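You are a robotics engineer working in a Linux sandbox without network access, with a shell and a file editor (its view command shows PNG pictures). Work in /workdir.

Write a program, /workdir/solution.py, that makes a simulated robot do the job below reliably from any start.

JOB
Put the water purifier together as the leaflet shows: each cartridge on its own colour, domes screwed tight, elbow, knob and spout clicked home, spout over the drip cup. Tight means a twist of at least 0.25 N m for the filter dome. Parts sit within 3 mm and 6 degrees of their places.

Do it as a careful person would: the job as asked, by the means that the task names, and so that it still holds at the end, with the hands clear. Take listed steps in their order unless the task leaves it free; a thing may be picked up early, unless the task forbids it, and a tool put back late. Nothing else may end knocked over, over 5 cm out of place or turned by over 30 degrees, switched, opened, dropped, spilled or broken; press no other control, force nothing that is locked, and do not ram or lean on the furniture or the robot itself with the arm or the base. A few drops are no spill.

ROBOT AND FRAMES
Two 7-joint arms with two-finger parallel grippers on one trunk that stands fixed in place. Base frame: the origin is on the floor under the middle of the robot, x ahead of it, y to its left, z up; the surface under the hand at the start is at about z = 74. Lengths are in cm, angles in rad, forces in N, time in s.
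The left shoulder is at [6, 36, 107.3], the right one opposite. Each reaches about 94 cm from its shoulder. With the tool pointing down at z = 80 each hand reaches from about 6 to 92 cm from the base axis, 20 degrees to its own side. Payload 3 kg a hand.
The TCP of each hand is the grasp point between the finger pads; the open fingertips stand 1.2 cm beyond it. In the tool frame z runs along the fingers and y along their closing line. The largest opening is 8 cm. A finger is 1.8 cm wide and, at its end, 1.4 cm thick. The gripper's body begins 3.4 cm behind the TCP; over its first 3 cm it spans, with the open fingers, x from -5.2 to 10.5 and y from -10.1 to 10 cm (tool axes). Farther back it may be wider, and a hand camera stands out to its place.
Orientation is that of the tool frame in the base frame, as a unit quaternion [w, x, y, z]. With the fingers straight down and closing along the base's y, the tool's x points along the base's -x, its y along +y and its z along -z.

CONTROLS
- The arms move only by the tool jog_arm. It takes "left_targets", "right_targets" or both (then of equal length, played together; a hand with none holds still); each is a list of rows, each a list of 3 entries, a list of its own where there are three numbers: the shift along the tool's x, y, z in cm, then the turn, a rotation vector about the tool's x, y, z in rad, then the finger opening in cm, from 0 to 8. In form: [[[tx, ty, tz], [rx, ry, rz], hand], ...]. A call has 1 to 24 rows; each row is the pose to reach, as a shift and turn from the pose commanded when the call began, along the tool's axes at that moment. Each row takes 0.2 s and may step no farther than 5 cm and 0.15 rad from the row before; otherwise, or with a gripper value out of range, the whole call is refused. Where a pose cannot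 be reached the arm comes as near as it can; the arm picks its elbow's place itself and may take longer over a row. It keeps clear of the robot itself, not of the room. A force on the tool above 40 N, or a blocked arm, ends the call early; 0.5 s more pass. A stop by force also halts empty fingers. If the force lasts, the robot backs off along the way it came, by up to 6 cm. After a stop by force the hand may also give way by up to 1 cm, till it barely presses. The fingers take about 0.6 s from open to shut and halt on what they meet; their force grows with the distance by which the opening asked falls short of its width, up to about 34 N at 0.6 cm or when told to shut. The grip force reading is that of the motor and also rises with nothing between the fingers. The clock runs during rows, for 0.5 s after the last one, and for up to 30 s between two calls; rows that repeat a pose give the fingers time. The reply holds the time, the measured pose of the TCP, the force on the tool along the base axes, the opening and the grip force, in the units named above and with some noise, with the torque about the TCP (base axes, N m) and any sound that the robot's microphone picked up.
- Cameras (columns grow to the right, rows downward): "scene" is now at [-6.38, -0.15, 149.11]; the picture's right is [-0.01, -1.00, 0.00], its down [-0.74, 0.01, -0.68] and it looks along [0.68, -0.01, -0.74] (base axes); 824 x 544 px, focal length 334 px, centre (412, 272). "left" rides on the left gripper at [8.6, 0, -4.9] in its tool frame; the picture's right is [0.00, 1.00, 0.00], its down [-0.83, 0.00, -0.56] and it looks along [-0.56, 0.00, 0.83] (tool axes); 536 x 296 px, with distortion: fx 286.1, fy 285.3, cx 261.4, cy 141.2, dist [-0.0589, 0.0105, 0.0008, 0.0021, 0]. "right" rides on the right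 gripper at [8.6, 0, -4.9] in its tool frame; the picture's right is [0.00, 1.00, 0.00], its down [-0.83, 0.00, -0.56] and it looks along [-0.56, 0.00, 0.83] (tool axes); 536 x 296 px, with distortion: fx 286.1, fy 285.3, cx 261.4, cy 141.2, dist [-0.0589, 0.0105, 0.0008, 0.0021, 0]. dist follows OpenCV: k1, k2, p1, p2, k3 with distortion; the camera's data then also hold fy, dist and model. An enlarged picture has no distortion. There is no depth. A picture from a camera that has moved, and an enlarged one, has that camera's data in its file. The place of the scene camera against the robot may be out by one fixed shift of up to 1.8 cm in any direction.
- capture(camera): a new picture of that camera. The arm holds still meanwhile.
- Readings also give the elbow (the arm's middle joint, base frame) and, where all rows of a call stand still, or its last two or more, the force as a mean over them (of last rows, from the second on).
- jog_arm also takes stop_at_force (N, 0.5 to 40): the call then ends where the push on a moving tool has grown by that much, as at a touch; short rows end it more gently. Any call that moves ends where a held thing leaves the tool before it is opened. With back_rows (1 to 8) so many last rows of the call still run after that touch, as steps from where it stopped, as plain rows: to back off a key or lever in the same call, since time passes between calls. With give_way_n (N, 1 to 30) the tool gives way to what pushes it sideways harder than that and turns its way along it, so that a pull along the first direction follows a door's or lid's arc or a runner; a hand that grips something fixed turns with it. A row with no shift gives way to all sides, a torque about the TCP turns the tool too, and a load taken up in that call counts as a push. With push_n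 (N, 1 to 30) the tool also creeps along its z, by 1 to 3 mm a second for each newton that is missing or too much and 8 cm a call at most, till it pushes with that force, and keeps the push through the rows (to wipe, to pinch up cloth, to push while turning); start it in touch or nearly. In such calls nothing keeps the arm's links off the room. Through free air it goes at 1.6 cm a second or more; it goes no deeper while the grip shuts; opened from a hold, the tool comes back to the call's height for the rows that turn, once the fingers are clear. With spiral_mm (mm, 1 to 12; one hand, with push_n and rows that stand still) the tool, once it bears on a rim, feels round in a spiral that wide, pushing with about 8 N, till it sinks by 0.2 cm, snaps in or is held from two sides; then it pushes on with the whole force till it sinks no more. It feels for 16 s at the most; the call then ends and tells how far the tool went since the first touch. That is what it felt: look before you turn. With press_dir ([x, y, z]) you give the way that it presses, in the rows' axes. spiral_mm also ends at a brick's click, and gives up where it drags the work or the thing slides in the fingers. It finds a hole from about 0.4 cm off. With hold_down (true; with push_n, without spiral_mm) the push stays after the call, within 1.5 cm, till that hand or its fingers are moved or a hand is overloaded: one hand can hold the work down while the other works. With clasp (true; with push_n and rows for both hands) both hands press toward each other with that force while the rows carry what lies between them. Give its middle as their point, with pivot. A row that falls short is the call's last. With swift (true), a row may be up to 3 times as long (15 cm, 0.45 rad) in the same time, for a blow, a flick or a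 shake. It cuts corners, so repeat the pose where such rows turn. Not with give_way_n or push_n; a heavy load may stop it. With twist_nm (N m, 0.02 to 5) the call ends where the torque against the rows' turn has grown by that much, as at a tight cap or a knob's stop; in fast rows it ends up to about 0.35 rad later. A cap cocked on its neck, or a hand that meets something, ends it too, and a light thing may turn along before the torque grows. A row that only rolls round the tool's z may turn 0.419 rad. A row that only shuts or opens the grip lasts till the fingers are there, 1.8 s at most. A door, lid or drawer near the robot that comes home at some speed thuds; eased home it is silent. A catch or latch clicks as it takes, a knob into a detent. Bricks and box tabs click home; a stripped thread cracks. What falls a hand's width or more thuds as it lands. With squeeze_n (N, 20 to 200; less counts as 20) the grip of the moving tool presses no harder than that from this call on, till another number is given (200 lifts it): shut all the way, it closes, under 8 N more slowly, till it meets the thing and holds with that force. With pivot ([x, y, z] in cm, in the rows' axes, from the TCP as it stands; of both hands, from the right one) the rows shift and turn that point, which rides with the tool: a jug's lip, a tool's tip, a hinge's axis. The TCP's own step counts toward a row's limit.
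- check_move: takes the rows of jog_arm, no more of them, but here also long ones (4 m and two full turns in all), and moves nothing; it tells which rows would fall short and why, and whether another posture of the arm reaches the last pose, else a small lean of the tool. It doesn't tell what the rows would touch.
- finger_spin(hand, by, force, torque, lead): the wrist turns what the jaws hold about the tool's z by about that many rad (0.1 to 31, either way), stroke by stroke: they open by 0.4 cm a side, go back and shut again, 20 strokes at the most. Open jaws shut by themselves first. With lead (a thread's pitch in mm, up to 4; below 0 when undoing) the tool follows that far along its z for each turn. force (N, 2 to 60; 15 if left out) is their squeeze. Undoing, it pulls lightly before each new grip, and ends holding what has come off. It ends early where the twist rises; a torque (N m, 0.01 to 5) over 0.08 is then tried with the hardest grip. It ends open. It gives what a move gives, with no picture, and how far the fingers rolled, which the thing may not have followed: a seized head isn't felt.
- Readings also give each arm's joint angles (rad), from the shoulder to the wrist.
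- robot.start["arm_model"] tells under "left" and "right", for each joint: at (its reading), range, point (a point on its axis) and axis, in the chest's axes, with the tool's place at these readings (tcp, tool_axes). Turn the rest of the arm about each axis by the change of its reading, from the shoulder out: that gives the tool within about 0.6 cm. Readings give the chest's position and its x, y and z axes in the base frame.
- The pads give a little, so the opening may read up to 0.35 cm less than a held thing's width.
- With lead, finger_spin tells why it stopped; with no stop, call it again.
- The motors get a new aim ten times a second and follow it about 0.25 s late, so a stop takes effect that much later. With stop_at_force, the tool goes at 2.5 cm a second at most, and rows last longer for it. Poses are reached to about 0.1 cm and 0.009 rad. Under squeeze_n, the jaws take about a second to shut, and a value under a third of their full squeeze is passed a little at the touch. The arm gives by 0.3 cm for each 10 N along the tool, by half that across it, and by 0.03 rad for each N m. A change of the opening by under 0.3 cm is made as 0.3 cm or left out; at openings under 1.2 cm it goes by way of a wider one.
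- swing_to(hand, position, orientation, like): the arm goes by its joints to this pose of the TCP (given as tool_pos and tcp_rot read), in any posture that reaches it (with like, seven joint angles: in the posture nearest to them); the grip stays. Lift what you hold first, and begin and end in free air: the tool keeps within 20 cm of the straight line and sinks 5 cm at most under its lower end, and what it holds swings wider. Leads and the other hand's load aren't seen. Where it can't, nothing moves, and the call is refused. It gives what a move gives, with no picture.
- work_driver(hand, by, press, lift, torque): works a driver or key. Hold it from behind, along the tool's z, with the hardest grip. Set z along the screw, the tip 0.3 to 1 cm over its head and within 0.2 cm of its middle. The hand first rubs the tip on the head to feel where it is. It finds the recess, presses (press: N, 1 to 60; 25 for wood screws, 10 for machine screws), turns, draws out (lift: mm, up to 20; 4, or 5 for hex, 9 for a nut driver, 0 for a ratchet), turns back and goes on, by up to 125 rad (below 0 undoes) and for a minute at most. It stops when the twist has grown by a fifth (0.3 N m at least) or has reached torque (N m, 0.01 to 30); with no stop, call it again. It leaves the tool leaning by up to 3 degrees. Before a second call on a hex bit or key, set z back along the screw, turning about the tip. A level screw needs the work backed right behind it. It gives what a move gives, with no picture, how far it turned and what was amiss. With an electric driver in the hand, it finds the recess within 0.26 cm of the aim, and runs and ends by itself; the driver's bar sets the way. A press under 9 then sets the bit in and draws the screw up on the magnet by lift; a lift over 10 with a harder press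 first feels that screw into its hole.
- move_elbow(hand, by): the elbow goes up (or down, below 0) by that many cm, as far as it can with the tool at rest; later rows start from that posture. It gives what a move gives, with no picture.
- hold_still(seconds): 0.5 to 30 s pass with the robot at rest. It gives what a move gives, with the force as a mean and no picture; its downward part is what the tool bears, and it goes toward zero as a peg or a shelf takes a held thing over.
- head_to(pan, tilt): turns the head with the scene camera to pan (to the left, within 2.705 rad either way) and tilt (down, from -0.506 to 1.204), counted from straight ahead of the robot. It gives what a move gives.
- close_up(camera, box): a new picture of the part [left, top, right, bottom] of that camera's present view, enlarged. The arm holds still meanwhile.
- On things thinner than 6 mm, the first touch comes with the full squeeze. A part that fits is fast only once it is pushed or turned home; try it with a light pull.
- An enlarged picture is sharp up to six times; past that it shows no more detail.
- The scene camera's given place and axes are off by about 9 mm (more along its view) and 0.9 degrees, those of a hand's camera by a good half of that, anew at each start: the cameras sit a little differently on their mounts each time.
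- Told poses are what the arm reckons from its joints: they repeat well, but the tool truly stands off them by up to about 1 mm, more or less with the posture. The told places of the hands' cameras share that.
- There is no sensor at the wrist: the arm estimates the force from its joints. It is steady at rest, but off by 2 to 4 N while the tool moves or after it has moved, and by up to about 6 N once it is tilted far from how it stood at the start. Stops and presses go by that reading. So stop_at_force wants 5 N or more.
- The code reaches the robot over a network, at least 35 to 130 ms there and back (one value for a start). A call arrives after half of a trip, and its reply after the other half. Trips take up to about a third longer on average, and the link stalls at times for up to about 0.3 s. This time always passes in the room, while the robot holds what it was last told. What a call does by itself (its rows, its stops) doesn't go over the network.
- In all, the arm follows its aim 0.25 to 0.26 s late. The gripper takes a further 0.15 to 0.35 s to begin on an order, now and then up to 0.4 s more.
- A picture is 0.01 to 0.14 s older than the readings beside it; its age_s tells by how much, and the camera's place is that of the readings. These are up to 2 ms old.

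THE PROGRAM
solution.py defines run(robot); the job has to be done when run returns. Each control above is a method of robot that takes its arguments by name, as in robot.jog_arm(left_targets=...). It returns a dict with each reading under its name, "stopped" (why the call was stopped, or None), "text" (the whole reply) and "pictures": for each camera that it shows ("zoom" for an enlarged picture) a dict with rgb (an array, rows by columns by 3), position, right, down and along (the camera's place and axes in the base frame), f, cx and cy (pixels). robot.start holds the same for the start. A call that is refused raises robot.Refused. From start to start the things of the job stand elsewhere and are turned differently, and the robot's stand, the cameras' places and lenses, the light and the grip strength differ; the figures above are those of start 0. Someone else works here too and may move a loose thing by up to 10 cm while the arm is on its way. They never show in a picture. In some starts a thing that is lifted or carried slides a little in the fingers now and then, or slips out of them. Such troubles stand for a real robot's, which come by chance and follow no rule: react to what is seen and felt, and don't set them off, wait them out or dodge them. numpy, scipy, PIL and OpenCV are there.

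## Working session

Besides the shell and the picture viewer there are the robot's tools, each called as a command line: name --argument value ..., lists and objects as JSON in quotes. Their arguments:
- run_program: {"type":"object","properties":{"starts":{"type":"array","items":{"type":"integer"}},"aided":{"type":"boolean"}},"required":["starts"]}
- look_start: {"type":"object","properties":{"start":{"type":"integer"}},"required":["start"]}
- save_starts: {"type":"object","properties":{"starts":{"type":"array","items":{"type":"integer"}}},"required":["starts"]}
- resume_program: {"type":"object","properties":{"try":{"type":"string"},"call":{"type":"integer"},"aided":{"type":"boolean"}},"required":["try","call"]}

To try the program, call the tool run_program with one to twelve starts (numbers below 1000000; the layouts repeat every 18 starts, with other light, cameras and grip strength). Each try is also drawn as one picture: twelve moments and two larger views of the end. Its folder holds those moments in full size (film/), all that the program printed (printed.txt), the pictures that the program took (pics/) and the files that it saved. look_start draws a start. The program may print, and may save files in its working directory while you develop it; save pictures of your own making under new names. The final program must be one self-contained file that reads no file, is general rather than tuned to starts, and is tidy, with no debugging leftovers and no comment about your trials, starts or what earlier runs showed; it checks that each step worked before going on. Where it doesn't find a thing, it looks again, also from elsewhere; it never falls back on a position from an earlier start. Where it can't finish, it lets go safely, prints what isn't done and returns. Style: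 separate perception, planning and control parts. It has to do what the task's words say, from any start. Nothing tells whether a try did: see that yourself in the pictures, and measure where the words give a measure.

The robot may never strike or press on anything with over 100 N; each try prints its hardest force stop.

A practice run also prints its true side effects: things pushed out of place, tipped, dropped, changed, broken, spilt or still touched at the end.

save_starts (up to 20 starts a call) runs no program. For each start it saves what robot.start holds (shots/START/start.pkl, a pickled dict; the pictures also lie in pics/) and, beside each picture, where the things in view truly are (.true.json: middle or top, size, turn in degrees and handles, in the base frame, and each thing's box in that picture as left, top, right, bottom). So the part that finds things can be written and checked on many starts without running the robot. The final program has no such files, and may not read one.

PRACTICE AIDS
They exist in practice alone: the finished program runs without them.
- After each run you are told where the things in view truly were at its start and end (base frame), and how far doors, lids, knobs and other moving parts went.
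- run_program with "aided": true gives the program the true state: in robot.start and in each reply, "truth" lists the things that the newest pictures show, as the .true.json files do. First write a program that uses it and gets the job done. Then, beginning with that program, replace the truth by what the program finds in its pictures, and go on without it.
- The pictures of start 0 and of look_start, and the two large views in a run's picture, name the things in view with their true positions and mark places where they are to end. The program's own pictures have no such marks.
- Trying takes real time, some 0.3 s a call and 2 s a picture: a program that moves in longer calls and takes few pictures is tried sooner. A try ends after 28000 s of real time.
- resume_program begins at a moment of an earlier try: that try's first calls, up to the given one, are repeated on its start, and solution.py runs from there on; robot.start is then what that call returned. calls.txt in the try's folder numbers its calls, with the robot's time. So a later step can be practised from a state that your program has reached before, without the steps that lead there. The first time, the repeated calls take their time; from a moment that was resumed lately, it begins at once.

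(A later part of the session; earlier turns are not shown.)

```bash
cd /workdir && cat src/h_plan.py
```

```text
# ======================================================================================
# Planning: grips, regrips, viewpoints and ways through the air
# ======================================================================================

FAR = 6.0                  # a gap beyond which nothing matters
HEADROOM = 3.5             # kept over the tallest part, and from the walls, between two jobs
STEEPEST = np.radians(68)  # how far a hand may lean
PARKED = np.array([0.0, -0.9, 0.0, 1.9, 0.0, 1.1, -0.8])
MAST = cylinder(8.0, 0, 165, pose((-10, 0, 0)))
FINGERS = 2 * len(FINGER_BALLS)

# A visit of a hand to a part: the part's pose, the tool's pose, and the posture there.
Visit = namedtuple("Visit", "hand grip part tool posture cost")
# A place for a part: its pose when it is let go, its pose after that, what it sits in, and how deep.
Berth = namedtuple("Berth", "release rest seat depth cost", defaults=[None, 0.0, 0.0])
# What a hand holds, and that part's pose in the tool's frame.
Load = namedtuple("Load", "thing grip frame")
# A move of a thing from a visit to a berth, and the skill that makes it.
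Move = namedtuple("Move", "cost thing visit berth skill", defaults=["carry"])
FARTHEST = 78.5            # from a shoulder, for a hand that brings a dome straight down
STROKE = 3.2               # how far the fingertips go at a time as they roll a part


class Setback(Exception):
    """A step did not go as planned."""


def gaps(centres, radii, solids):
    """How far each ball is from the nearest of the solids."""
    nearest = np.full(centres.shape[:-1], FAR + np.max(radii))
    if nearest.size:
        flat = centres.reshape(-1, 3)
        low, high = flat.min(0), flat.max(0)
        for solid in solids:
            extent = np.abs(solid.frame[:3, :3]) @ solid.half + solid.radius + FAR / 2 + np.max(radii)
            if np.all(solid.frame[:3, 3] + extent > low) and np.all(solid.frame[:3, 3] - extent < high):
                nearest = np.minimum(nearest, distances(solid, centres))
    return np.minimum(nearest - radii, FAR)


def raised(frames, heights):
    return pose(np.multiply.outer(heights, EZ)) @ frames


def backed(tools, lengths):
    return tools @ pose(np.multiply.outer(-np.asarray(lengths), EZ))


def effort(postures, others):
    return norm((postures - others) * JOINT_WEIGHTS)


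def other_hand(hand):
    return HANDS[1 - HANDS.index(hand)]


def paced(frames, stride, twist=0.125):
    """Evenly spaced poses along a way, none farther from the one before than the stride and the twist."""
    errors = pose_errors(frames[1:], frames[:-1])
    marks = np.r_[0, np.cumsum(np.maximum(100 * norm(errors[:, :3]) / stride, norm(errors[:, 3:]) / twist) + 1e-6)]
    places = np.interp(np.linspace(0, marks[-1], int(marks[-1]) + 2)[1:], marks, np.arange(len(frames)))
    legs = np.minimum(places.astype(int), len(frames) - 2)
    return np.array([blend(frames[leg], frames[leg + 1], [place - leg])[0] for leg, place in zip(legs, places)])


class Planner:
    """Chooses where the hands go. It reads the world and the robot's state, and moves nothing."""

    def __init__(self, world, state):
        self.world, self.state, self.arms = world, state, state.arms
        self.failed = []           # poses of the tool that are not worth a second try

    def among(self, things, clutter=()):
        """A planner for the table with only these things on it, and with more clutter."""
        other = copy.copy(self)
        other.world = copy.copy(self.world)
        other.world.things, other.world.clutter = list(things), self.world.clutter + list(clutter)
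        return other

    # ---- Clearance ----

    def swept_balls(self, hand):
        """The balls round the open gripper and what it holds, in the tool's frame."""
        load, balls = self.state.loads[hand], gripper_balls(8.0)
        if load is None:
            return np.vstack([balls, gripper_balls(0.0)[:FINGERS]])
        hull = apply(load.frame, load.thing.kind.shape.hull)
        return np.vstack([gripper_balls(load.grip.width), np.column_stack([hull, np.zeros(len(hull))])])

    def held_things(self):
        return [load.thing for load in self.state.loads.values() if load]

    def robot_solids(self, hand, other_posture):
        return [MAST] + self.arms[other_hand(hand)].body(other_posture, 8.0)

    def arm_gap(self, hand, postures, obstacles, other_posture=PARKED):
        """The arm's least gap to the obstacles and to the rest of the robot, less what it must keep."""
        arm = self.arms[hand]
        centres, radii = arm.ball_centres(postures), arm.balls[:, 3] + np.where(arm.links < 5, 2.5, 1.2)
        return np.min([gaps(centres[..., which, :], radii[which] + doubt, solids).min(-1) for which, doubt, solids in
                       ((arm.links > 0, self.world.doubt, obstacles + [self.world.table_top()]),
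                        (arm.links > 0, 0.0, self.robot_solids(hand, other_posture)), (arm.links > 2, -1.5, arm.column))], 0)

    def air_gap(self, hand, postures, alone=False):
        """How much room the arm, its hand and its load have to spare above the parts; alone, with the other arm parked."""
        world, balls = self.world, self.swept_balls(hand)
        other = PARKED if alone else self.state.posture(other_hand(hand))
        room = world.tall_obstacles() + [world.slab(*self.held_things())]
        centres, radii = apply(self.arms[hand].tool(postures), balls[:, :3]), balls[:, 3] + 2.0
        return np.min([gaps(centres, radii + world.doubt, room).min(-1), self.arm_gap(hand, postures, room, other),
                       gaps(centres, radii, self.robot_solids(hand, other) + self.arms[hand].column).min(-1)], 0)

    def aloft(self, tools, balls):
        """The tool's poses raised over the parts, and then drawn away from the walls."""
        lowest = (apply(tools, balls[..., :3])[..., 2] - balls[..., 3]).min(-1)
        above = raised(tools, np.maximum(self.world.ceiling(*self.held_things()) + HEADROOM - lowest, 0))
        wall_gap = gaps(apply(above, balls[..., :3]), balls[..., 3], self.world.tall_obstacles()).min(-1)
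        away = np.multiply.outer(np.maximum(HEADROOM - wall_gap, 0), self.world.table[:3, :3] @ (-1, 1, 0))
        return above, pose(away) @ above

    def way_down(self, hand, visit):
        """The poses from the air down to a visit."""
        start = visit.tool if self.state.loads[hand] else backed(visit.tool, visit.grip.back)
        above, entry = self.aloft(start, self.swept_balls(hand))
        return np.array([entry, above, start, visit.tool])

    def can_follow(self, hand, way, posture, *without):
        postures, arrives = self.arms[hand].follow(paced(way, 4.0), posture)
        return bool(arrives and self.arms[hand].freedom(postures).min() > 0.05
                    and self.arm_gap(hand, postures, self.world.obstacles(*without)).min() > -0.7)

    def roll_range(self, hand, tool):
        """The angles, less than half a turn apart, between which the hand can roll about the z of a pose that it is near."""
        arm, balls, obstacles = self.arms[hand], gripper_balls(8.0)[FINGERS:], self.world.obstacles(*self.held_things())
        tools = tool @ spin(np.outer(np.arange(1, 31) / 10, (-1, 1)))
        postures = arm.follow(tools, np.tile(self.state.posture(hand), (2, 1)))[0]
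        free = ((arm.freedom(postures) > 0.08) & (self.arm_gap(hand, postures, obstacles) > 0)
                & (gaps(apply(tools, balls[:, :3]), balls[:, 3], obstacles).min(-1) > 0.5))
        back, ahead = np.maximum(np.logical_and.accumulate(free).sum(0) / 10, 0.25)
        back = min(back, max(1.5, 3.0 - ahead))
        return -back, min(ahead, 3.0 - back)

    # ---- Visits ----

    def hand_costs(self, thing, parts, tools, grips):
        """What it costs that the open hand comes down to the tool's poses; endless where it would touch something."""
        kind, balls = thing.kind, gripper_balls(np.array([grip.opening for grip in grips]))
        starts = backed(tools, [grip.back for grip in grips])
        ways = np.concatenate([tools[None], raised(starts, np.array([[0.6], [2.0], [4.5], [8.0]]))])
        centres, radii = apply(ways, balls[..., :3]), balls[0, :, 3]
        gap = gaps(centres, radii, self.world.solids(thing) + self.world.clutter).min(0)
        wall_gap = (gaps(centres[::4], radii, self.world.walls).min(2) + [[0.4], [-0.3]]).min(0)      # the last bit is felt
        finger_gap, hand_gap = gap[:, :FINGERS].min(1) + kind.slack, np.minimum(gap[:, FINGERS:].min(1), wall_gap)
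        own_gap = gaps(apply(inverse(parts) @ ways, balls[..., :3]), radii, kind.shape.solids).min((0, 2))
        unchecked = kind is RING or thing in self.held_things()
        costs = 1.5 * ramp(finger_gap, 0.8, 0.1) + 1.5 * ramp(hand_gap, 2.5, 0.5)
        costs += 1.2 * (1 + tools[:, 2, 2]) + 1.5 * np.abs(tools[:, 2, 1])
        for failure in self.failed:
            costs += np.interp(norm(pose_errors(tools, failure) * (30, 30, 30, 1, 1, 1)), (0.1, 0.2, 0.6, 0.8), (5, 2, 2, 0))
        return np.where((finger_gap > 0.1) & (hand_gap > 0.5) & ((own_gap > 0.1) | unchecked), costs, np.inf)

    def arm_costs(self, hand, thing, parts, tools, grips):
        """For each swivel and pose of the tool a posture and its cost, which is endless if it cannot be had."""
        arm, hull = self.arms[hand], thing.kind.shape.hull
        postures, arrives = arm.postures_for(tools)
        costs, good = np.full(arrives.shape, np.inf), np.nonzero(arrives & (arm.freedom(postures) > 0.08))
        if len(good[0]):
            tools, parts = tools[good[1]], parts[good[1]]
            lift = np.maximum(self.world.ceiling(thing) + HEADROOM - apply(parts, hull)[..., 2].min(1), 0)
            way, rises = arm.follow(raised(tools, np.outer([0, 0.33, 0.67, 1], lift)), postures[good])
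            starts = backed(tools, np.array([grip.back for grip in grips])[good[1]])
            rises &= arm.solve(starts, postures[good], 5)[1]
            gap, freedom = self.arm_gap(hand, way, self.world.obstacles(thing)).min(0), arm.freedom(way).min(0)
            jumpy = effort(way[1:], way[:-1]).max(0)
            cost = 0.35 * effort(way[0], EASY_POSTURE) + ramp(gap, 3, 0) + 1.5 * ramp(freedom, 0.4, 0.08) + 0.6 * jumpy
            costs[good] = np.where(rises & (gap > 0) & (freedom > 0.08) & (jumpy < 1.0), cost, np.inf)
        return postures, costs

    def visits(self, thing, frames, grips, hands=HANDS, every=1):
        """For each pose of the part, the visits that can be made to it with the grips."""
        parts = frames[:, None] @ thing.kind.symmetries[::every]
        tools = parts[:, :, None] @ np.array([grip.frame for grip in grips])
        balls = gripper_balls(np.array([grip.opening for grip in grips]))
        floor_gap = (np.einsum("fsgk,gbk->fsgb", tools[..., 2, :3], balls[..., :3]) - balls[..., 3]
                     + tools[..., 2, 3:] - TABLE_Z)
        node, spun, which = np.nonzero((-tools[..., 2, 2] > np.cos(STEEPEST)) & (floor_gap[..., FINGERS:].min(-1) > 0.5)
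                                       & (floor_gap.min(-1) + thing.kind.slack > 0.05))
        found = [[] for _ in frames]
        for start in range(0, len(node), 400):
            some = np.s_[start:start + 400]
            rows = [node[some], parts[node[some], spun[some]], tools[node[some], spun[some], which[some]], which[some]]
            costs = self.hand_costs(thing, rows[1], rows[2], [grips[index] for index in rows[3]])
            nodes, poses, places, indices, costs = (row[np.isfinite(costs)] for row in (*rows, costs))
            for hand in hands if len(nodes) else ():
                postures, more = self.arm_costs(hand, thing, poses, places, [grips[index] for index in indices])
                for row in np.nonzero(np.isfinite(more.min(0)))[0]:
                    swivel, chosen = more[:, row].argmin(), grips[indices[row]]
                    found[nodes[row]].append(Visit(hand, chosen, poses[row], places[row], postures[swivel, row],
                                                   costs[row] + more[swivel, row] + chosen.cost))
        return found

    def picks(self, thing):
        """The visits by which a part can be taken; round ones are tried square to the wall or to the table."""
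        frame = thing.pose
        if thing.kind.shape.fold > 1:
            level = self.world.walls[0].frame[:3, 0] if abs(frame[2, 2]) > 0.97 else np.cross(frame[:3, 2], EZ)
            frame = frame @ spin(np.arctan2(level @ frame[:3, 1], level @ frame[:3, 0]))
        return self.visits(thing, frame[None], thing.kind.grips)[0]

    def lifts(self, thing):
        return [Move(pick.cost, thing, pick, None) for pick in self.picks(thing)]

    def footprint(self, move):
        """Low discs on the table that cover where the part lies and where the arm comes down to it."""
        balls = self.arms[move.visit.hand].body(move.visit.posture, 8.0) + [ball(move.thing.centre, move.thing.kind.shape.size + 3)]
        return [cylinder(each.radius + 2, 0, 1.5, pose((*each.frame[:2, 3], TABLE_Z))) for each in balls
                if each.frame[2, 3] - each.radius < TABLE_Z + DOME_HEIGHT + 4 and each.radius > 1.5 and not each.half[2]]

    # ---- Drawing things over the table ----

    def hauls(self, base):
        """The moves that draw the base nearer, if a neck lies too far out for a hand that points straight down."""
        spans = [min(((arm.shoulder - (base.pose @ neck)[:3, 3]) * (1, 1, 0) for arm in self.arms.values()), key=norm)
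                 for neck in NECKS]
        span = max(spans, key=norm)
        frame = pose(unit(span) * min(norm(span) - FARTHEST + 1.0, 3.5)) @ base.pose
        others = np.vstack([thing.hull for thing in self.world.things if thing is not base])
        if norm(span) < FARTHEST or gaps(others, 0.0, carried(frame, BASE.shape.solids)).min() < 0.3:
            return []
        starts, ends = self.visits(base, np.array([base.pose, frame]), BASE.grips)
        cost, visit = self.best_pair(starts, ends)
        return [Move(cost, base, visit, Berth(frame, frame), "haul")] if np.isfinite(cost) else []

    def ways_out(self, thing):
        """The shifts over the table by which the part gets to where it can be picked, each with a cost."""
        shape, obstacles = thing.kind.shape, self.world.obstacles(thing)
        across = unit(np.cross(thing.pose[:3, 2], EZ)) if thing.rolls else self.world.table[:3, 0]
        ways = apply(spin(np.arange(0, 12, 6 if thing.rolls else 1) * np.pi / 6), across)
        shifts = ways[:, None] * np.array([1.5, 3, 4.5, 6, 8, 10])[:, None]
        room = gaps(apply(pose(shifts) @ thing.pose, shape.hull), 0.0, obstacles).min(-1)
        least = min(0.3, gaps(thing.hull, 0.0, obstacles).min() - 0.1)
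        free = np.logical_and.accumulate((room > least) & (self.world.inset(thing.centre + shifts) > 3), 1)
        costs = np.full(free.shape, np.inf)
        costs[free] = [min((pick.cost for pick in picks), default=np.inf)
                       for picks in self.visits(thing, pose(shifts[free]) @ thing.pose, thing.kind.grips, every=2)]
< truncated lines 246-257 >
...[0, 15, -15, 22, -22, 30, -30, -35, 45, 55, 62]), EY)
        turns = (pose(axes=self.world.walls[0].frame[:3, :3]) @ spin(np.arange(24) * np.pi / 12)[:, None] @ leans @ DOWN)
        corners = np.multiply.outer(-0.9 * np.sign(np.round(turns[..., 2, 0], 3)), EX) + 1.2 * EZ
        turns, moves = (turns @ pose(-corners)).reshape(-1, 4, 4), []
        for cost, shift in self.ways_out(thing) if np.ptp(thing.hull[:, 2]) < 6.5 else ():
            plumb = middle - 0.6 * thing.rolls * unit(shift) + np.arange(8, 0, -0.02)[:, None] * EZ
            top = plumb[np.argmax(gaps(plumb, 0.0, thing.solids) < 0)]
            if thing.rolls:
                tools = pose(top + 0.5 * EZ) @ turns
                moves += self.slides(thing, tools, [SHUT] * len(tools), STROKE * unit(shift), cost, "roll_out")
            for bite in () if thing.rolls else np.unique(np.minimum((1.3, 0.7), top[2] - TABLE_Z - 0.15)):
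                moves += self.slides(thing, *self.pinches(thing, pose(top - bite * EZ) @ turns), shift, cost - bite, "drag")
        return moves

    def pinches(self, thing, tools):
        """The poses shifted along their closing lines till the part is in the middle, and the grips that go round it."""
        points = apply(inverse(tools), thing.hull)
        near = np.abs(points[..., 0]) < np.abs(points[..., 0]).min(1, keepdims=True) + 2.2
        low, high = np.where(near, points[..., 1], np.inf).min(1), np.where(near, points[..., 1], -np.inf).max(1)
        grips = [SHUT._replace(width=width, opening=min(width + 1.3, 8.0), back=2.0) for width in high - low]
        return tools @ pose(np.outer((low + high) / 2, EY)), grips

    def slides(self, thing, tools, grips, shift, cost, skill):
        """For each hand the best move that begins at one of the tool's poses and shifts the part so."""
        parts, onward, moves = np.tile(thing.pose, (len(tools), 1, 1)), pose(shift), []
        costs = cost + self.hand_costs(thing, parts, tools, grips) + 0.5 * self.hand_costs(thing, onward @ parts, onward @ tools, grips)
        costs[(apply(tools, HAND_BALLS[:, :3])[..., 2] - HAND_BALLS[:, 3]).min(1) < TABLE_Z + (1.0 if thing.rolls else 0.3)] = np.inf
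        some = np.nonzero(np.isfinite(costs))[0]
        for hand in HANDS if len(some) else ():
            postures, more = self.arm_costs(hand, thing, parts[some], tools[some], [grips[index] for index in some])
            more += costs[some] + np.where(self.arms[hand].solve(onward @ tools[some], postures, 5)[1], 0, np.inf)
            best = np.unravel_index(more.argmin(), more.shape)
            visit = Visit(hand, grips[some[best[1]]], thing.pose, tools[some[best[1]]], postures[best], more[best])
            moves.append(Move(visit.cost, thing, visit, Berth(onward @ thing.pose, onward @ thing.pose), skill))
        return [move for move in moves if np.isfinite(move.cost)]

    # ---- Where to put a part down on its way ----

    def free_spots(self, thing, crews, size, later=None, count=4):
        """Places on the table, well apart, with room for that size and within easy reach of one hand of each crew."""
        world = self.world
        spots = world.table_points(2.0, 3 + size)
        obstacles = world.obstacles(thing) + (later.world.obstacles(thing) if later else [])
        room, tall = (np.min([distances(solid, spots + height * EZ) for solid in obstacles], 0) for height in (1, 7))
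        reach = np.max([np.min([norm(spots[:, :2] - self.arms[hand].shoulder[:2]) for hand in crew], 0) for crew in crews], 0)
        worth = (np.minimum(room, size + 5) + 0.5 * np.minimum(tall, 14) + 0.5 * np.minimum(world.inset(spots), 12)
                 - 0.2 * np.maximum(np.abs(reach - 55) - 10, 0) - 0.04 * norm(spots - thing.centre)
                 - 0.06 * norm(spots - world.the(BASE).centre) - 6 * (reach > FARTHEST))
        worth[(room < min(size, 3.0) + 1.5) | (reach > FARTHEST + 8)] = -np.inf
        chosen = []
        while len(chosen) < count and np.isfinite(worth.max()):
            chosen.append(spots[worth.argmax()])
            worth[norm(spots - chosen[-1]) < 14] = -np.inf
        return chosen

    def berths(self, thing, crews, every_rest, later=None):
        """Places where the part can wait for a new grip: upright ones, or in every way that it can rest."""
        kind, world, berths = thing.kind, self.world, []
        rests = [(rest, rest) for rest in kind.rests if every_rest != (rest[2, 2] > 0.999)] + kind.flops * every_rest
        size = kind.shape.size if every_rest else min(kind.shape.size, 3.0)
        for rank, spot in enumerate(self.free_spots(thing, crews, size, later)):
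            for release, rest in rests:
                for frame in pose(spot) @ kind.headings(rest, np.pi / 4):
                    hull = apply(frame @ rest, kind.shape.hull)
                    if gaps(hull, 0.0, world.obstacles(thing)).min() > 1.5:
                        berths.append(Berth(frame @ release, frame @ rest, None, 0.0, 0.15 * rank + 0.5 * every_rest))
        for holder, hole in world.holes() if kind.plug and not every_rest else ():
            if gaps(hole[:3, 3] + EZ, 0.0, world.solids(thing, holder)) > 2.6:
                for frame in hole @ spin(np.arange(18) * np.pi / 9):
                    if gaps(apply(frame, kind.shape.hull), 0.0, world.obstacles(thing, holder)).min() > 0.6:
                        berths.append(Berth(frame, frame, holder, 1.2, 0.5))
        return berths

    def makeshifts(self, hand):
        """Places on the table for the load as it hangs in the hand, whether or not it can rest so."""
        load = self.state.loads[hand]
        frame = load.thing.kind.grounded(pose(axes=(self.state.tool(hand) @ load.frame)[:3, :3]))
        lift = max(-np.min(apply(frame @ inverse(load.frame), self.swept_balls(hand)[:, :3])[:, 2] - self.swept_balls(hand)[:, 3]) + 0.6, 0)
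        return [Berth(raised(place, lift), place) for spot in self.free_spots(load.thing, [[hand]], load.thing.kind.shape.size)
                for place in pose(spot) @ spin(np.arange(8) * np.pi / 4) @ frame]

    # ---- Transfers ----

    def cheapest(self, visits, grips):
        """The least cost of the visits, for each hand and grip."""
        table, index = np.full((len(HANDS), len(grips)), np.inf), {id(grip): at for at, grip in enumerate(grips)}
        for visit in visits:
            cell = HANDS.index(visit.hand), index[id(visit.grip)]
            table[cell] = min(table[cell], visit.cost)
        return table

    def best_pair(self, picks, places):
        """The pick that goes best with one of the places."""
        def total(pick):
            fitting = [place for place in places if place.hand == pick.hand and place.grip is pick.grip]
            onward = min((place.cost + 0.3 * effort(place.posture, pick.posture) for place in fitting), default=np.inf)
            there = effort(pick.posture, self.state.posture(pick.hand))
            return pick.cost + onward + 0.25 * there + 0.5 * (pick.hand != self.state.busy_hand)
        return min(((total(pick), pick) for pick in picks), key=lambda pair: pair[0], default=(np.inf, None))

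    def transfer(self, thing, goal, later=None):
        """The next move on the cheapest way to the goal, with the cost of the whole way; None if there is none.

        Given a planner for a later time, the part is only put where it can be taken from then.
        """
        grips, extra, picks = thing.kind.grips, 3.0, self.picks(thing)
        ends = self.visits(thing, goal.release[None], [grip for grip in grips if grip.final])[0]
        (cost, pick), berth = self.best_pair(picks, [] if later else ends), goal
        berths, places, takes = [], [], []
        for every_rest in (False, True):
            if cost < 9 + 6 * every_rest or not picks or not ends:
                break
            more = self.berths(thing, [{visit.hand for visit in visits} for visits in (picks, ends)], every_rest, later)
            if not more:
                continue
            arriving = self.visits(thing, np.array([each.release for each in more]), grips, every=2)
            berths, places = berths + more, places + arriving
            takes += [found if np.allclose(each.rest, each.release) and not later
                      else (later or self).visits(thing, each.rest[None], grips, every=2)[0]
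                      for each, found in zip(more, arriving)]
            put, take = (np.array([self.cheapest(found, grips) for found in each]) for each in (places, takes))
            put += np.array([each.cost + extra for each in berths])[:, None, None]
            onward = self.cheapest(ends, grips)
            for _ in range(3):
                to_go = (take + onward).min((1, 2))
                onward = np.minimum(onward, (put + to_go[:, None, None]).min(0))
            totals = (self.cheapest(picks, grips) + put).min((1, 2)) + to_go
            for index in np.argsort(totals)[:6]:
                first, visit = self.best_pair(picks, places[index])
                total = first + berths[index].cost + extra + to_go[index]
                if total < cost:
                    cost, pick, berth = total, visit, berths[index]
        return Move(cost, thing, pick, berth) if np.isfinite(cost) else None

    def placing(self, hand, berths):
        """The best visit by which the hand can leave its load at one of the berths, and that berth."""
        thing, grip, frame = self.state.loads[hand]
        planned = inverse(grip.frame)
        slid = pose_errors(unspun(frame, planned) if thing.kind.shape.fold > 1 else frame, planned)
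        nearly = norm(slid * (100, 100, 100, 5, 5, 5)) < 0.8
        for held in [grip._replace(frame=inverse(frame))] + [grip] * int(nearly):
            found = self.visits(thing, np.array([berth.release for berth in berths]), [held], [hand])
            choices = [(visit.cost + berth.cost + 0.3 * effort(visit.posture, self.state.posture(hand)), visit, berth)
                       for berth, visits in zip(berths, found) for visit in visits]
            if choices:
                return min(choices, key=lambda choice: choice[0])[1:]
        return None, None

    # ---- Viewpoints ----

    def viewpoint(self, hand, points, distance, earlier=(), then=None, seen_thing=None, apart=0.6):
        """A posture from which the hand's camera sees the points, from another side than the earlier views."""
        arm, world, target, now = self.arms[hand], self.world, points.mean(0), self.state.posture(hand)
        turns = (spin(np.arange(12) * np.pi / 6)[:, None] @ spin(np.radians([0, -20, 20, 40]), EY) @ DOWN).reshape(-1, 4, 4)
        turns = np.concatenate([turns, pose(axes=arm.tool(np.array([now, now if then is None else then]))[:, :3, :3])])
        offsets = [(0, 0, 1), (-0.45, 0, 1), (0.45, 0, 1), (0, -0.25, 1)][:4 if norm(points - target).max() < 8 else 1]
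        rays = ((turns @ CAMERA_MOUNT)[:, None, :3, :3] @ unit(offsets)[..., None]).reshape(-1, 3)
        turns, balls = np.repeat(turns, len(offsets), 0), self.swept_balls(hand)
        tools = pose(target - apply(turns, CAMERA_MOUNT[:3, 3])) @ turns
        lowest = (apply(tools, balls[:, :3])[..., 2] - balls[:, 3]).min(1)
        far = np.maximum(distance, (world.ceiling() + HEADROOM + world.doubt - lowest) / np.maximum(-rays[:, 2], 0.3))
        tools, eyes = pose(-far[:, None] * rays) @ tools, target - far[:, None] * rays
        lines = points + np.linspace(0.04, 0.7, 16)[:, None, None, None] * (eyes[:, None] - points)
        hidden = (gaps(lines, 0.0, world.obstacles(seen_thing)).min(0) < -0.1).mean(1)
        costs = 4 * hidden + 0.06 * (far - distance) + 2 * np.abs(-rays[:, 2] - 0.86) + 5 * (-rays[:, 2] < 0.55)
        for view in earlier:
            costs += 6 * ramp(angle_between(rays, target - view.eye), apart, 0)
        postures, arrives = (np.concatenate([first[None], rest]) for first, rest in
                             zip(arm.solve(tools, np.tile(now, (len(tools), 1))), arm.postures_for(tools)))
        costs = costs + 0.5 * effort(postures, now) + 0.2 * effort(postures, EASY_POSTURE)
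        costs += 0.08 * max(norm(target[:2] - arm.shoulder[:2]) - 65, 0)
        if then is not None:
            costs += 0.4 * effort(postures, then)
        costs[~arrives | (arm.freedom(postures) < 0.15)] = np.inf
        order = np.argsort(costs.ravel())[:np.isfinite(costs).sum()]
        candidates = postures.reshape(-1, 7)[order]
        clear = self.air_gap(hand, candidates, alone=True) > 0.5 if len(order) else np.zeros(0, bool)
        return (costs.ravel()[order][clear][0], candidates[clear][0]) if clear.any() else (np.inf, None)

    # ---- Ways through the air ----

    def route(self, hand, goal):
        """Close-set postures that lead to the goal above the parts and clear of the walls."""
        arm, start = self.arms[hand], self.state.posture(hand)
        ends, middle = np.array([start, goal]), np.array([52, arm.shoulder[1] * 0.4, 0])
        need, best = min(0.0, self.air_gap(hand, ends).min() - 0.2), (-np.inf, None)
        tools, detours = arm.tool(ends), [[]]
        for up, inward in ((5, 0.1), (10, 0.3), (18, 0.6), (28, 1.0)):
            shifts = (middle - tools[:, :3, 3]) * (inward, inward, 0) + up * EZ
            eased = arm.follow(pose(np.multiply.outer([0.33, 0.67, 1], shifts)) @ tools, ends)[0][-1]
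            detours += [[eased.mean(0)], list(eased)]
        detours += [[eased[0], via, eased[1]] for via in (EASY_POSTURE - (0, 0.4, 0, 0, 0, 0, 0), PARKED)] + [[PARKED]]
        for detour in detours:
            corners = [start, *detour, goal]
            postures = np.vstack([start] + [np.linspace(a, b, int(np.abs(b - a).max() / 0.06) + 2)[1:]
                                            for a, b in zip(corners, corners[1:])])
            gap = self.air_gap(hand, postures).min()
            if gap >= need:
                return postures
            best = max(best, (gap, postures), key=lambda pair: pair[0])
        if best[0] < need - 1.0:
            raise Setback("no clear way through the air")
        return best[1]

    def glide(self, hand, route):
        """Poses that lead the tool along the route, straight if possible; None if the arm would not follow well."""
        arm = self.arms[hand]
        curved, need = arm.tool(route), min(0.0, self.air_gap(hand, route).min() - 0.2)
        straight = pose(np.linspace(curved[0, :3, 3], curved[-1, :3, 3], len(route)), curved[:, :3, :3])
        for way in (straight, curved):
            tools = paced(way, 4.0)
            postures, arrives = arm.follow(tools, route[0])
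            steps = np.abs(np.diff(np.vstack([route[0], postures]), axis=0)).max()
            if (arrives and steps < 0.3 and arm.freedom(postures).min() > min(0.05, arm.freedom(route[0]))
                    and np.abs(postures[-1] - route[-1]).max() < 0.9 and self.air_gap(hand, postures).min() >= need):
                return tools
        return None
```

```bash
cd /workdir && sed -n 240,262p src/h_plan.py && cat src/h_tactics.py
```

```text
        room = gaps(apply(pose(shifts) @ thing.pose, shape.hull), 0.0, obstacles).min(-1)
        least = min(0.3, gaps(thing.hull, 0.0, obstacles).min() - 0.1)
        free = np.logical_and.accumulate((room > least) & (self.world.inset(thing.centre + shifts) > 3), 1)
        costs = np.full(free.shape, np.inf)
        costs[free] = [min((pick.cost for pick in picks), default=np.inf)
                       for picks in self.visits(thing, pose(shifts[free]) @ thing.pose, thing.kind.grips, every=2)]
        costs += (0.7 if thing.rolls else 0.3) * norm(shifts)
        return [(costs[way].min(), shifts[way, costs[way].argmin()]) for way in np.argsort(costs.min(1))[:4]
                if np.isfinite(costs[way].min())]

    def strokes(self, thing):
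        """The moves that take a part over the table toward where it can be picked.

        What rolls is rolled under the shut fingertips; anything else is pinched between them and dragged.
        """
        middle = min((solid.frame[:3, 3] for solid in thing.solids),
                     key=lambda point: norm(point - apply(thing.pose, thing.kind.shape.balance)))
        leans = spin(np.radians([0, 15, -15, 22, -22, 30, -30, -35, 45, 55, 62]), EY)
        turns = (pose(axes=self.world.walls[0].frame[:3, :3]) @ spin(np.arange(24) * np.pi / 12)[:, None] @ leans @ DOWN)
        corners = np.multiply.outer(-0.9 * np.sign(np.round(turns[..., 2, 0], 3)), EX) + 1.2 * EZ
        turns, moves = (turns @ pose(-corners)).reshape(-1, 4, 4), []
        for cost, shift in self.ways_out(thing) if np.ptp(thing.hull[:, 2]) < 6.5 else ():
            plumb = middle - 0.6 * thing.rolls * unit(shift) + np.arange(8, 0, -0.02)[:, None] * EZ
# ======================================================================================
# Planning: the leaflet's steps, and which part to move next
# ======================================================================================

# A step: the part's pose on the base when it is let go, how far it sinks after that, how deep it
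# reaches into its seat, the skill that takes it home, and the step whose part is its seat, if the base is not.
Step = namedtuple("Step", "kind place sink depth fasten seat", defaults=[None])


def leaflet_steps(paint):
    cup = Step(CUP, CUP_RIM, 0, 0.5, "settle")
    return [*(Step(RING, neck, neck[2, 3] - DECK, 0.6, "settle") for neck in NECKS),
            *(Step(CARTRIDGES[paint[index]], neck, 0, 1.6, "push") for index, neck in enumerate(NECKS)),
            *(Step(STOPPER, raised(neck, CARTRIDGE_HEIGHT), 0, 1.0, "push") for neck in NECKS),
            *(Step(DOME, neck, DOME_SINK, CARTRIDGE_HEIGHT + 1.7, "screw") for neck in NECKS),
            Step(KNOB, KNOB_STEM, 0, 1.1, "click"),
            Step(ELBOW, ELBOW_SOCKET @ spin(np.pi), 0, 1.2, "click"),
            cup, Step(GRID, raised(CUP_RIM, CUP_HEIGHT - GRID_STEP), 0, GRID_STEP, "settle", cup),
            Step(SPOUT, SPOUT_SOCKET @ spin(np.pi), 0, 1.2, "click")]


def best_of(moves):
    return min(filter(None, moves), key=lambda move: move.cost, default=None)


def dearer(move, extra):
    return move and move._replace(cost=move.cost + extra)


class Tactics:
    """Keeps to the order of the steps, and makes room where the parts lie too close for the hand."""

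    def __init__(self, world, planner):
        self.world, self.planner, self.steps = world, planner, leaflet_steps(world.paint)
        self.safe = {}             # where parts lie that can wait there for their turn
        self.stuck = {}            # during which step there was no way to put a part aside

    def part_of(self, step):
        return next((part for part in self.world.parts if part.home is step), None)

    def open_steps(self):
        return [step for step in self.steps if not self.part_of(step)]

    def loose(self, *kinds):
        return [part for part in self.world.all_of(*kinds or KIT) if not part.home]

    def astray(self, part):
        """Whether a loose part lies on the base."""
        return distances(self.world.the(BASE).solids[0], np.array([*part.centre[:2], TABLE_Z + 1])) < 0

    def lodged(self, part, place):
        """Whether a loose part stands at a place in its seat, or only a little above it."""
        offset = misplacement(part.kind.shape, part.pose, place)
        return norm(offset[:2]) < 0.4 and offset[2] < 0.6 and norm(offset[3:]) < 0.09

    def fixed(self):
        return [thing for thing in self.world.things if thing.home or thing.kind not in KIT]

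    def goal_of(self, step):
        base = self.world.the(BASE)
        release = base.pose @ step.place
        return Berth(release, raised(release, -step.sink), self.part_of(step.seat) if step.seat else base, step.depth)

    def outlook(self, part, reserved=()):
        """A planner for the time when the part's turn comes at the latest; it keeps off the reserved places."""
        steps = self.open_steps()
        turn = max(index for index, step in enumerate(steps) if step.kind is part.kind)
        fitted = [Thing(step.kind, self.goal_of(step).rest) for step in steps[:turn]]
        margins = [solid._replace(radius=solid.radius + 0.5) for thing in fitted for solid in thing.solids]
        return self.planner.among(self.fixed() + fitted + [part], [*margins, *reserved])

    def clearing(self, part, options, pinned=(), reserved=(), stuck=()):
        """The best of a planner's options for the part, or else a move that takes a loose part out of their way."""
        kept, blockers = self.fixed() + [part, *pinned, *stuck], []
        if move := best_of(options(self.planner, part)):
            return move
        wanted = best_of(options(self.planner.among(kept), part))
        if not wanted or len(pinned) > 1:
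            return None
        others = [other for other in self.loose() if other not in kept and norm(other.centre - part.centre) < 35]
        for other in sorted(others, key=lambda other: (bool(self.planner.picks(other)), -norm(other.centre - part.centre))):
            move = best_of(options(self.planner.among(kept + [other]), part))
            (kept if move else blockers).append(other)
            wanted = move or wanted
        move = best_of(self.aside(other, (*pinned, part), [*reserved, *self.planner.footprint(wanted)]) for other in blockers)
        if blockers and not move:
            return self.clearing(part, options, pinned, reserved, (*stuck, *blockers))
        return dearer(move, 8 * len(blockers))

    def room_for(self, part, pinned=(), reserved=()):
        """A move that helps a hand to get at the part: another part goes aside, or this one is drawn out."""
        if self.planner.picks(part):
            return None
        move = self.clearing(part, Planner.lifts, pinned, reserved)
        if move and move.cost < 30:
            return move
        return best_of([move, dearer(self.clearing(part, Planner.strokes, pinned, reserved), 20)])

    def aside(self, part, pinned=(), reserved=()):
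        """A move toward putting the part where it can wait for its turn."""
        later = self.outlook(part, reserved)
        for step in reversed(self.open_steps()):
            if step.kind is part.kind and (move := self.planner.transfer(part, self.goal_of(step), later)):
                return move
        return self.room_for(part, pinned, reserved)

    def endangered(self, part):
        """Whether the growing purifier will keep the hand from the part."""
        if norm(self.safe.get(part, np.inf) - part.centre) < 0.5:
            return False
        if self.astray(part):
            return True
        later = self.outlook(part)
        if later.picks(part) or (not self.planner.among(self.fixed() + [part]).picks(part) and later.strokes(part)):
            self.safe[part] = part.centre
            return False
        return True

    def next_move(self, step, goal):
        """The next move toward the step's goal; None if there is none."""
        if step.kind is RING and (move := self.clearing(self.world.the(BASE), Planner.hauls)):
            return move
        for part in self.loose():
            if part.kind is not step.kind and self.stuck.get(part) is not step and self.endangered(part):
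                if move := self.aside(part):
                    return move
                self.stuck[part] = step
        for astray in (True, False):
            parts = [part for part in self.loose(step.kind) if self.astray(part) == astray]
            if move := best_of(self.planner.transfer(part, goal) for part in parts) or best_of(map(self.room_for, parts)):
                return move
        return None
```

```bash
cd /workdir && cat src/k_skills.py
```

```text
# ======================================================================================
# Control: picking, placing and fastening
# ======================================================================================

HOVER = 1.0                      # height over a seat at which a part is lined up with it
FIRM_PUSHES = (26.0, 33.0)       # N
TIGHT = 0.4                      # N m; the 0.25 that a dome needs, and a margin
MOST_STROKES = 60


class Skills:
    """What one hand does with one part. Each skill checks its result, and raises a Setback if that is wrong."""

    def __init__(self, rig, world, planner, sight):
        self.rig, self.world, self.planner, self.sight = rig, world, planner, sight
        self.last_visit = None

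    # ---- Coming and going ----

    def approach(self, visit, thing, height, target):
        """Takes the hand through the air and, if its target is still there, down till it is that high over a visit."""
        rig, planner, hand = self.rig, self.planner, visit.hand
        self.last_visit, way = visit, planner.way_down(hand, visit)
        entry = rig.arms[hand].follow(paced(way[::-1], 3.0), visit.posture)[0][-1]
        rig.travel(planner, hand, entry, lambda posture: planner.can_follow(hand, way, posture, thing))
        if not planner.can_follow(hand, way, rig.posture(hand), thing):
            raise Setback(f"the {hand} arm cannot come down from where it is")
        if target:
            self.sight.confirm(hand, target)
        if not rig.loads[hand]:
            rig.openings[hand] = visit.grip.opening
        rig.move(hand, [*way[:2], raised(way[2], height)], CAREFUL)

    def withdraw(self, hand, back=0.0):
        """Backs the hand off along its fingers, and raises it over the parts."""
        rig = self.rig
        start = backed(rig.aims[hand], back)
        above, entry = self.planner.aloft(start, self.planner.swept_balls(hand))
        rig.move(hand, [start, raised(start, min(1.5, above[2, 3] - start[2, 3]))], 0.6)
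        rig.move(hand, [above, entry], 2.5)
        self.last_visit = None

    # ---- Picking ----

    def close_on(self, visit, thing, squeeze):
        rig, hand = self.rig, visit.hand
        self.approach(visit, thing, 3.0, thing)
        self.sight.confirm(hand, thing)
        rig.lead(hand, [backed(visit.tool, visit.grip.back), visit.tool], 0.4, stop_at_force=TOUCH)
        if rig.miss(hand, visit.tool) > 0.3:
            raise Setback(f"the fingers met something on their way to the {thing.kind.name}")
        rig.set_fingers(hand, 0.0, squeeze_n=squeeze)

    def grasp(self, visit, thing):
        self.close_on(visit, thing, thing.kind.squeeze)
        if not self.rig.holds(visit.hand, visit.grip):
            raise Setback(f"the fingers missed the {thing.kind.name}")
        self.rig.loads[visit.hand] = Load(thing, visit.grip, inverse(visit.tool) @ unspun(visit.part, thing.pose))

    def pick(self, visit, thing):
        self.grasp(visit, thing)
        self.withdraw(visit.hand)
        self.rig.heard = ""
        self.sight.measure_load(visit.hand)
        self.sight.watch(visit.hand)

    # ---- Drawing things over the table ----

    def roll_out(self, visit, thing, berth):
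        """Sets the shut fingertips on the part and rolls it toward the berth; it goes about half as far as they do."""
        rig, hand = self.rig, visit.hand
        self.approach(visit, thing, 1.5, thing)
        if rig.feel(hand, raised(visit.tool, -1.3), 5.0) < -1.15:
            raise Setback(f"the fingertips missed the {thing.kind.name}")
        rig.rub(hand, berth.rest @ inverse(thing.pose) @ rig.aims[hand], 6.0)
        thing.pose = blend(thing.pose, berth.rest, [0.55])[0]
        self.planner.failed.append(visit.tool)
        self.withdraw(hand)

    def drag(self, visit, thing, berth):
        """Pinches the part lightly, however it comes to lie between the fingers, and drags it to the berth."""
        rig, hand = self.rig, visit.hand
        self.close_on(visit, thing, 20)
        if rig.width(hand) < 0.3 or not rig.lead(hand, [berth.rest @ inverse(thing.pose) @ visit.tool], 0.4, stop_at_force=15.0):
            raise Setback(f"the {thing.kind.name} does not come along")
        thing.pose = berth.rest
        rig.set_fingers(hand, visit.grip.opening)
        self.withdraw(hand, visit.grip.back)

    def haul(self, visit, base, berth):
        """Draws the base over the table by one of its necks."""
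        rig, hand = self.rig, visit.hand
        self.grasp(visit, base)
        try:
            rig.lead(hand, [berth.rest @ inverse(base.pose) @ visit.tool], 0.2, stop_at_force=30.0)
        finally:
            self.let_go(hand, rig.tool(hand), berth)
        self.sight.measure_base(hand, 1.0)

    # ---- Placing ----

    def line_up(self, hand, place, seat, height):
        """Brings the load exactly over a place on its seat; returns the tool's pose that puts it there."""
        rig = self.rig
        self.sight.measure_load(hand)
        if seat:
            self.sight.measure_seat(hand, seat, (seat.pose @ place)[:3, 3])
        load, target = rig.loads[hand], seat.pose @ place if seat else place
        if load.thing.kind.shape.fold > 1:
            target = unspun(target, rig.tool(hand) @ load.frame)
        tool = target @ inverse(load.frame)
        rig.trim(hand, raised(tool, height))
        return tool

    def lower(self, visit, berth):
        """Lowers the load till it touches its berth, and makes sure that it has gone in."""
        rig, hand, seat = self.rig, visit.hand, berth.seat
        thing, entry = rig.loads[hand].thing, min(berth.depth, 1.6)
        place, inside = inverse(seat.pose) @ visit.part if seat else visit.part, max(0.3, entry - 0.3) if seat else 0.8
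        self.approach(visit, thing, berth.depth + HOVER + (0.5 if seat else 1.5), seat)
        tool = self.line_up(hand, place, seat, berth.depth + HOVER)
        if berth.depth > entry:
            if rig.feel(hand, raised(tool, HOVER), stride=0.4) > 0.3:
                raise Setback(f"the {thing.kind.name} does not pass over what is under it")
            tool = self.line_up(hand, place, seat, HOVER)
        for attempt in range(3):
            if rig.feel(hand, raised(tool, -0.1)) >= inside and attempt and seat:
                rig.rub(hand, rig.aims[hand], TOUCH, spiral_mm=4)
                tool = raised(rig.tool(hand), -rig.height_over(hand, tool))
            say('left %.2f' % rig.height_over(hand, tool), (rig.tool(hand) - tool)[:2, 3].round(2))  # DEV
            rig.check_load(hand)
            may_stick = attempt and thing.kind is STOPPER        # it would pull its cartridge up with it
            if rig.height_over(hand, tool) < inside or may_stick:
                return tool
            rig.move(hand, [raised(tool, entry + HOVER)], 0.6)
            tool = self.line_up(hand, place, seat, entry + HOVER)
        raise Setback(f"the {thing.kind.name} does not go in")

    def deliver(self, hand, berths):
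        """Lowers the load into the best of the berths; returns the tool's pose there, and that berth."""
        visit, berth = self.planner.placing(hand, berths) if berths else (None, None)
        if visit is None:
            raise Setback(f"the {self.rig.loads[hand].thing.kind.name} cannot be put there as it is held")
        return self.lower(visit, berth), berth

    def centre(self, hand, tool, berth):
        """Shifts the load, and with it a seat that has play, to the middle of the berth; returns the tool's pose there."""
        shift = pose((berth.release - tool @ self.rig.loads[hand].frame)[:3, 3] * (1, 1, 0))
        self.rig.lead(hand, [shift @ tool], 0.2, stop_at_force=TOUCH)
        self.world.move(berth.seat, shift @ berth.seat.pose)
        return shift @ tool

    def let_go(self, hand, tool, berth):
        """Leaves the load, which has been brought to its berth by that pose of the tool."""
        rig = self.rig
        (thing, grip, frame), rig.loads[hand] = rig.loads[hand], None
        self.world.move(thing, berth.rest @ inverse(berth.release) @ tool @ frame)
        rig.set_fingers(hand, grip.opening)
        self.withdraw(hand, grip.back)

    def carry(self, visit, thing, berth):
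        self.pick(visit, thing)
        self.let_go(visit.hand, *self.deliver(visit.hand, [berth]))

    def put_down(self, hand):
        """Leaves the load on a free part of the table, or failing that on whatever is under it."""
        rig, planner, thing = self.rig, self.planner, self.rig.loads[hand].thing
        for berths in (planner.berths(thing, [[hand]], False), planner.berths(thing, [[hand]], True), planner.makeshifts(hand)):
            try:
                tool, berth = self.deliver(hand, berths)
                break
            except Setback:
                self.withdraw(hand)
        else:
            rig.feel(hand, raised(rig.aims[hand], TABLE_Z - rig.aims[hand][2, 3]), stride=0.5)
            tool, berth = rig.tool(hand), Berth(np.eye(4), np.eye(4))
        self.let_go(hand, tool, berth)

    # ---- Fastening; each tells whether the load is home ----

    def settle(self, hand, tool):
        return self.rig.height_over(hand, tool) < 0.3

    def push(self, hand, tool):
        for force, gap in zip(FIRM_PUSHES, (0.08, 0.2)):
            if self.rig.height_over(hand, tool) > gap:
                self.rig.press(hand, tool, force)
        return self.settle(hand, tool)

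    def click(self, hand, tool):
        for force in FIRM_PUSHES:
            if "snap" not in self.rig.heard:
                self.rig.press(hand, tool, force)
        return "snap" in self.rig.heard

    def screw(self, hand, tool):
        """A dome that gets tight before it is down sits askew or on something, and is undone again."""
        rig, load = self.rig, self.rig.loads[hand]
        rig.feel(hand, raised(rig.aims[hand], -0.6))
        due = min(DOME_SINK + rig.height_over(hand, tool), THREAD)
        upright = unspun(pose((*(tool @ load.frame)[:2, 3], rig.tool(hand)[2, 3])) @ DOWN, rig.tool(hand))
        sunk, tight = self.wind(hand, upright, due + 0.4)
        say('screwed %.2f of %.2f' % (sunk, due), tight)  # DEV
        if tight and sunk > due - 0.25:
            return True
        self.wind(hand, raised(upright, -sunk), -THREAD)
        return False

    def wind(self, hand, upright, depth):
        """Turns the load stroke by stroke till it has sunk or risen so far, or is tight; returns both findings."""
        rig, sunk, inward, stiff = self.rig, 0.0, depth > 0, False
        first, last = sorted(self.planner.roll_range(hand, upright), reverse=not inward)
        for _ in range(MOST_STROKES):
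            rig.loosen_grip(hand)
            rig.roll(hand, first - rig.roll_from(hand, upright))
            rig.trim(hand, raised(upright, -sunk) @ spin(first))
            if stiff and self.tighten(hand):
                return sunk, True
            rig.set_fingers(hand, 0.0, squeeze_n=20 if inward else 200)
            rig.check_load(hand)
            gripped = rig.tool(hand)
            easy = rig.roll(hand, last - rig.roll_from(hand, upright), LEAD, twist_nm=TIGHT if inward else 5.0)
            sunk += LEAD * (rig.roll_from(hand, upright) - first)
            upright = pose(((gripped + rig.tool(hand)) / 2 - upright)[:3, 3] * (1, 1, 0)) @ upright      # the axis as felt
            stiff = inward and (not easy or sunk > depth - 0.35)
            if abs(sunk) > abs(depth):
                break
        return sunk, False

    def tighten(self, hand):
        """Twists the load in tiny steps and lets go; tells whether it came to resist as a tight dome does.

        The torque reading drifts, so the twist is taken as what the reading loses when the fingers open.
        """
        rig, idle = self.rig, self.rig.twist(hand)
        rig.set_fingers(hand, 0.0, squeeze_n=200)
        for _ in range(24):
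            if rig.twist(hand) < idle + 1.4 * TIGHT:
                rig.roll(hand, 0.016)
        held = rig.twist(hand)
        rig.loosen_grip(hand)
        say('twist %.2f' % (held - rig.twist(hand)), idle, held)  # DEV
        return held - rig.twist(hand) > TIGHT

    # ---- After a setback ----

    def unseat(self, hand):
        """Lifts the load out of its seat if a light pull will do; tells whether it did."""
        rig, start = self.rig, self.rig.aims[hand]
        loose = rig.lead(hand, [raised(start, 1.5)], 0.2, stop_at_force=TOUCH)
        if not loose:
            rig.lead(hand, [start], 0.2)
        return loose

    def recover(self):
        """Gets both hands up in the air, and empty."""
        rig, hand, back = self.rig, self.rig.busy_hand, 0.0
        if hand is None:
            return
        if self.last_visit:
            self.planner.failed.append(self.last_visit.tool)
            back = self.last_visit.grip.back * (rig.miss(hand, self.last_visit.tool) < 3)
        if load := rig.loads[hand]:
            rig.set_fingers(hand, 0.0)
            width, load.thing.score = rig.width(hand), 0.0
            rig.loads[hand] = load._replace(grip=load.grip._replace(width=width)) if width > 0.2 else None
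            if not rig.loads[hand]:
                self.world.things.remove(load.thing)
        if not rig.loads[hand] and rig.openings[hand] < 1:
            rig.set_fingers(hand, min(rig.width(hand) + 1.3, 8.0))
        self.withdraw(hand, 0.0 if rig.loads[hand] else back)
        if rig.loads[hand]:
            self.put_down(hand)
```

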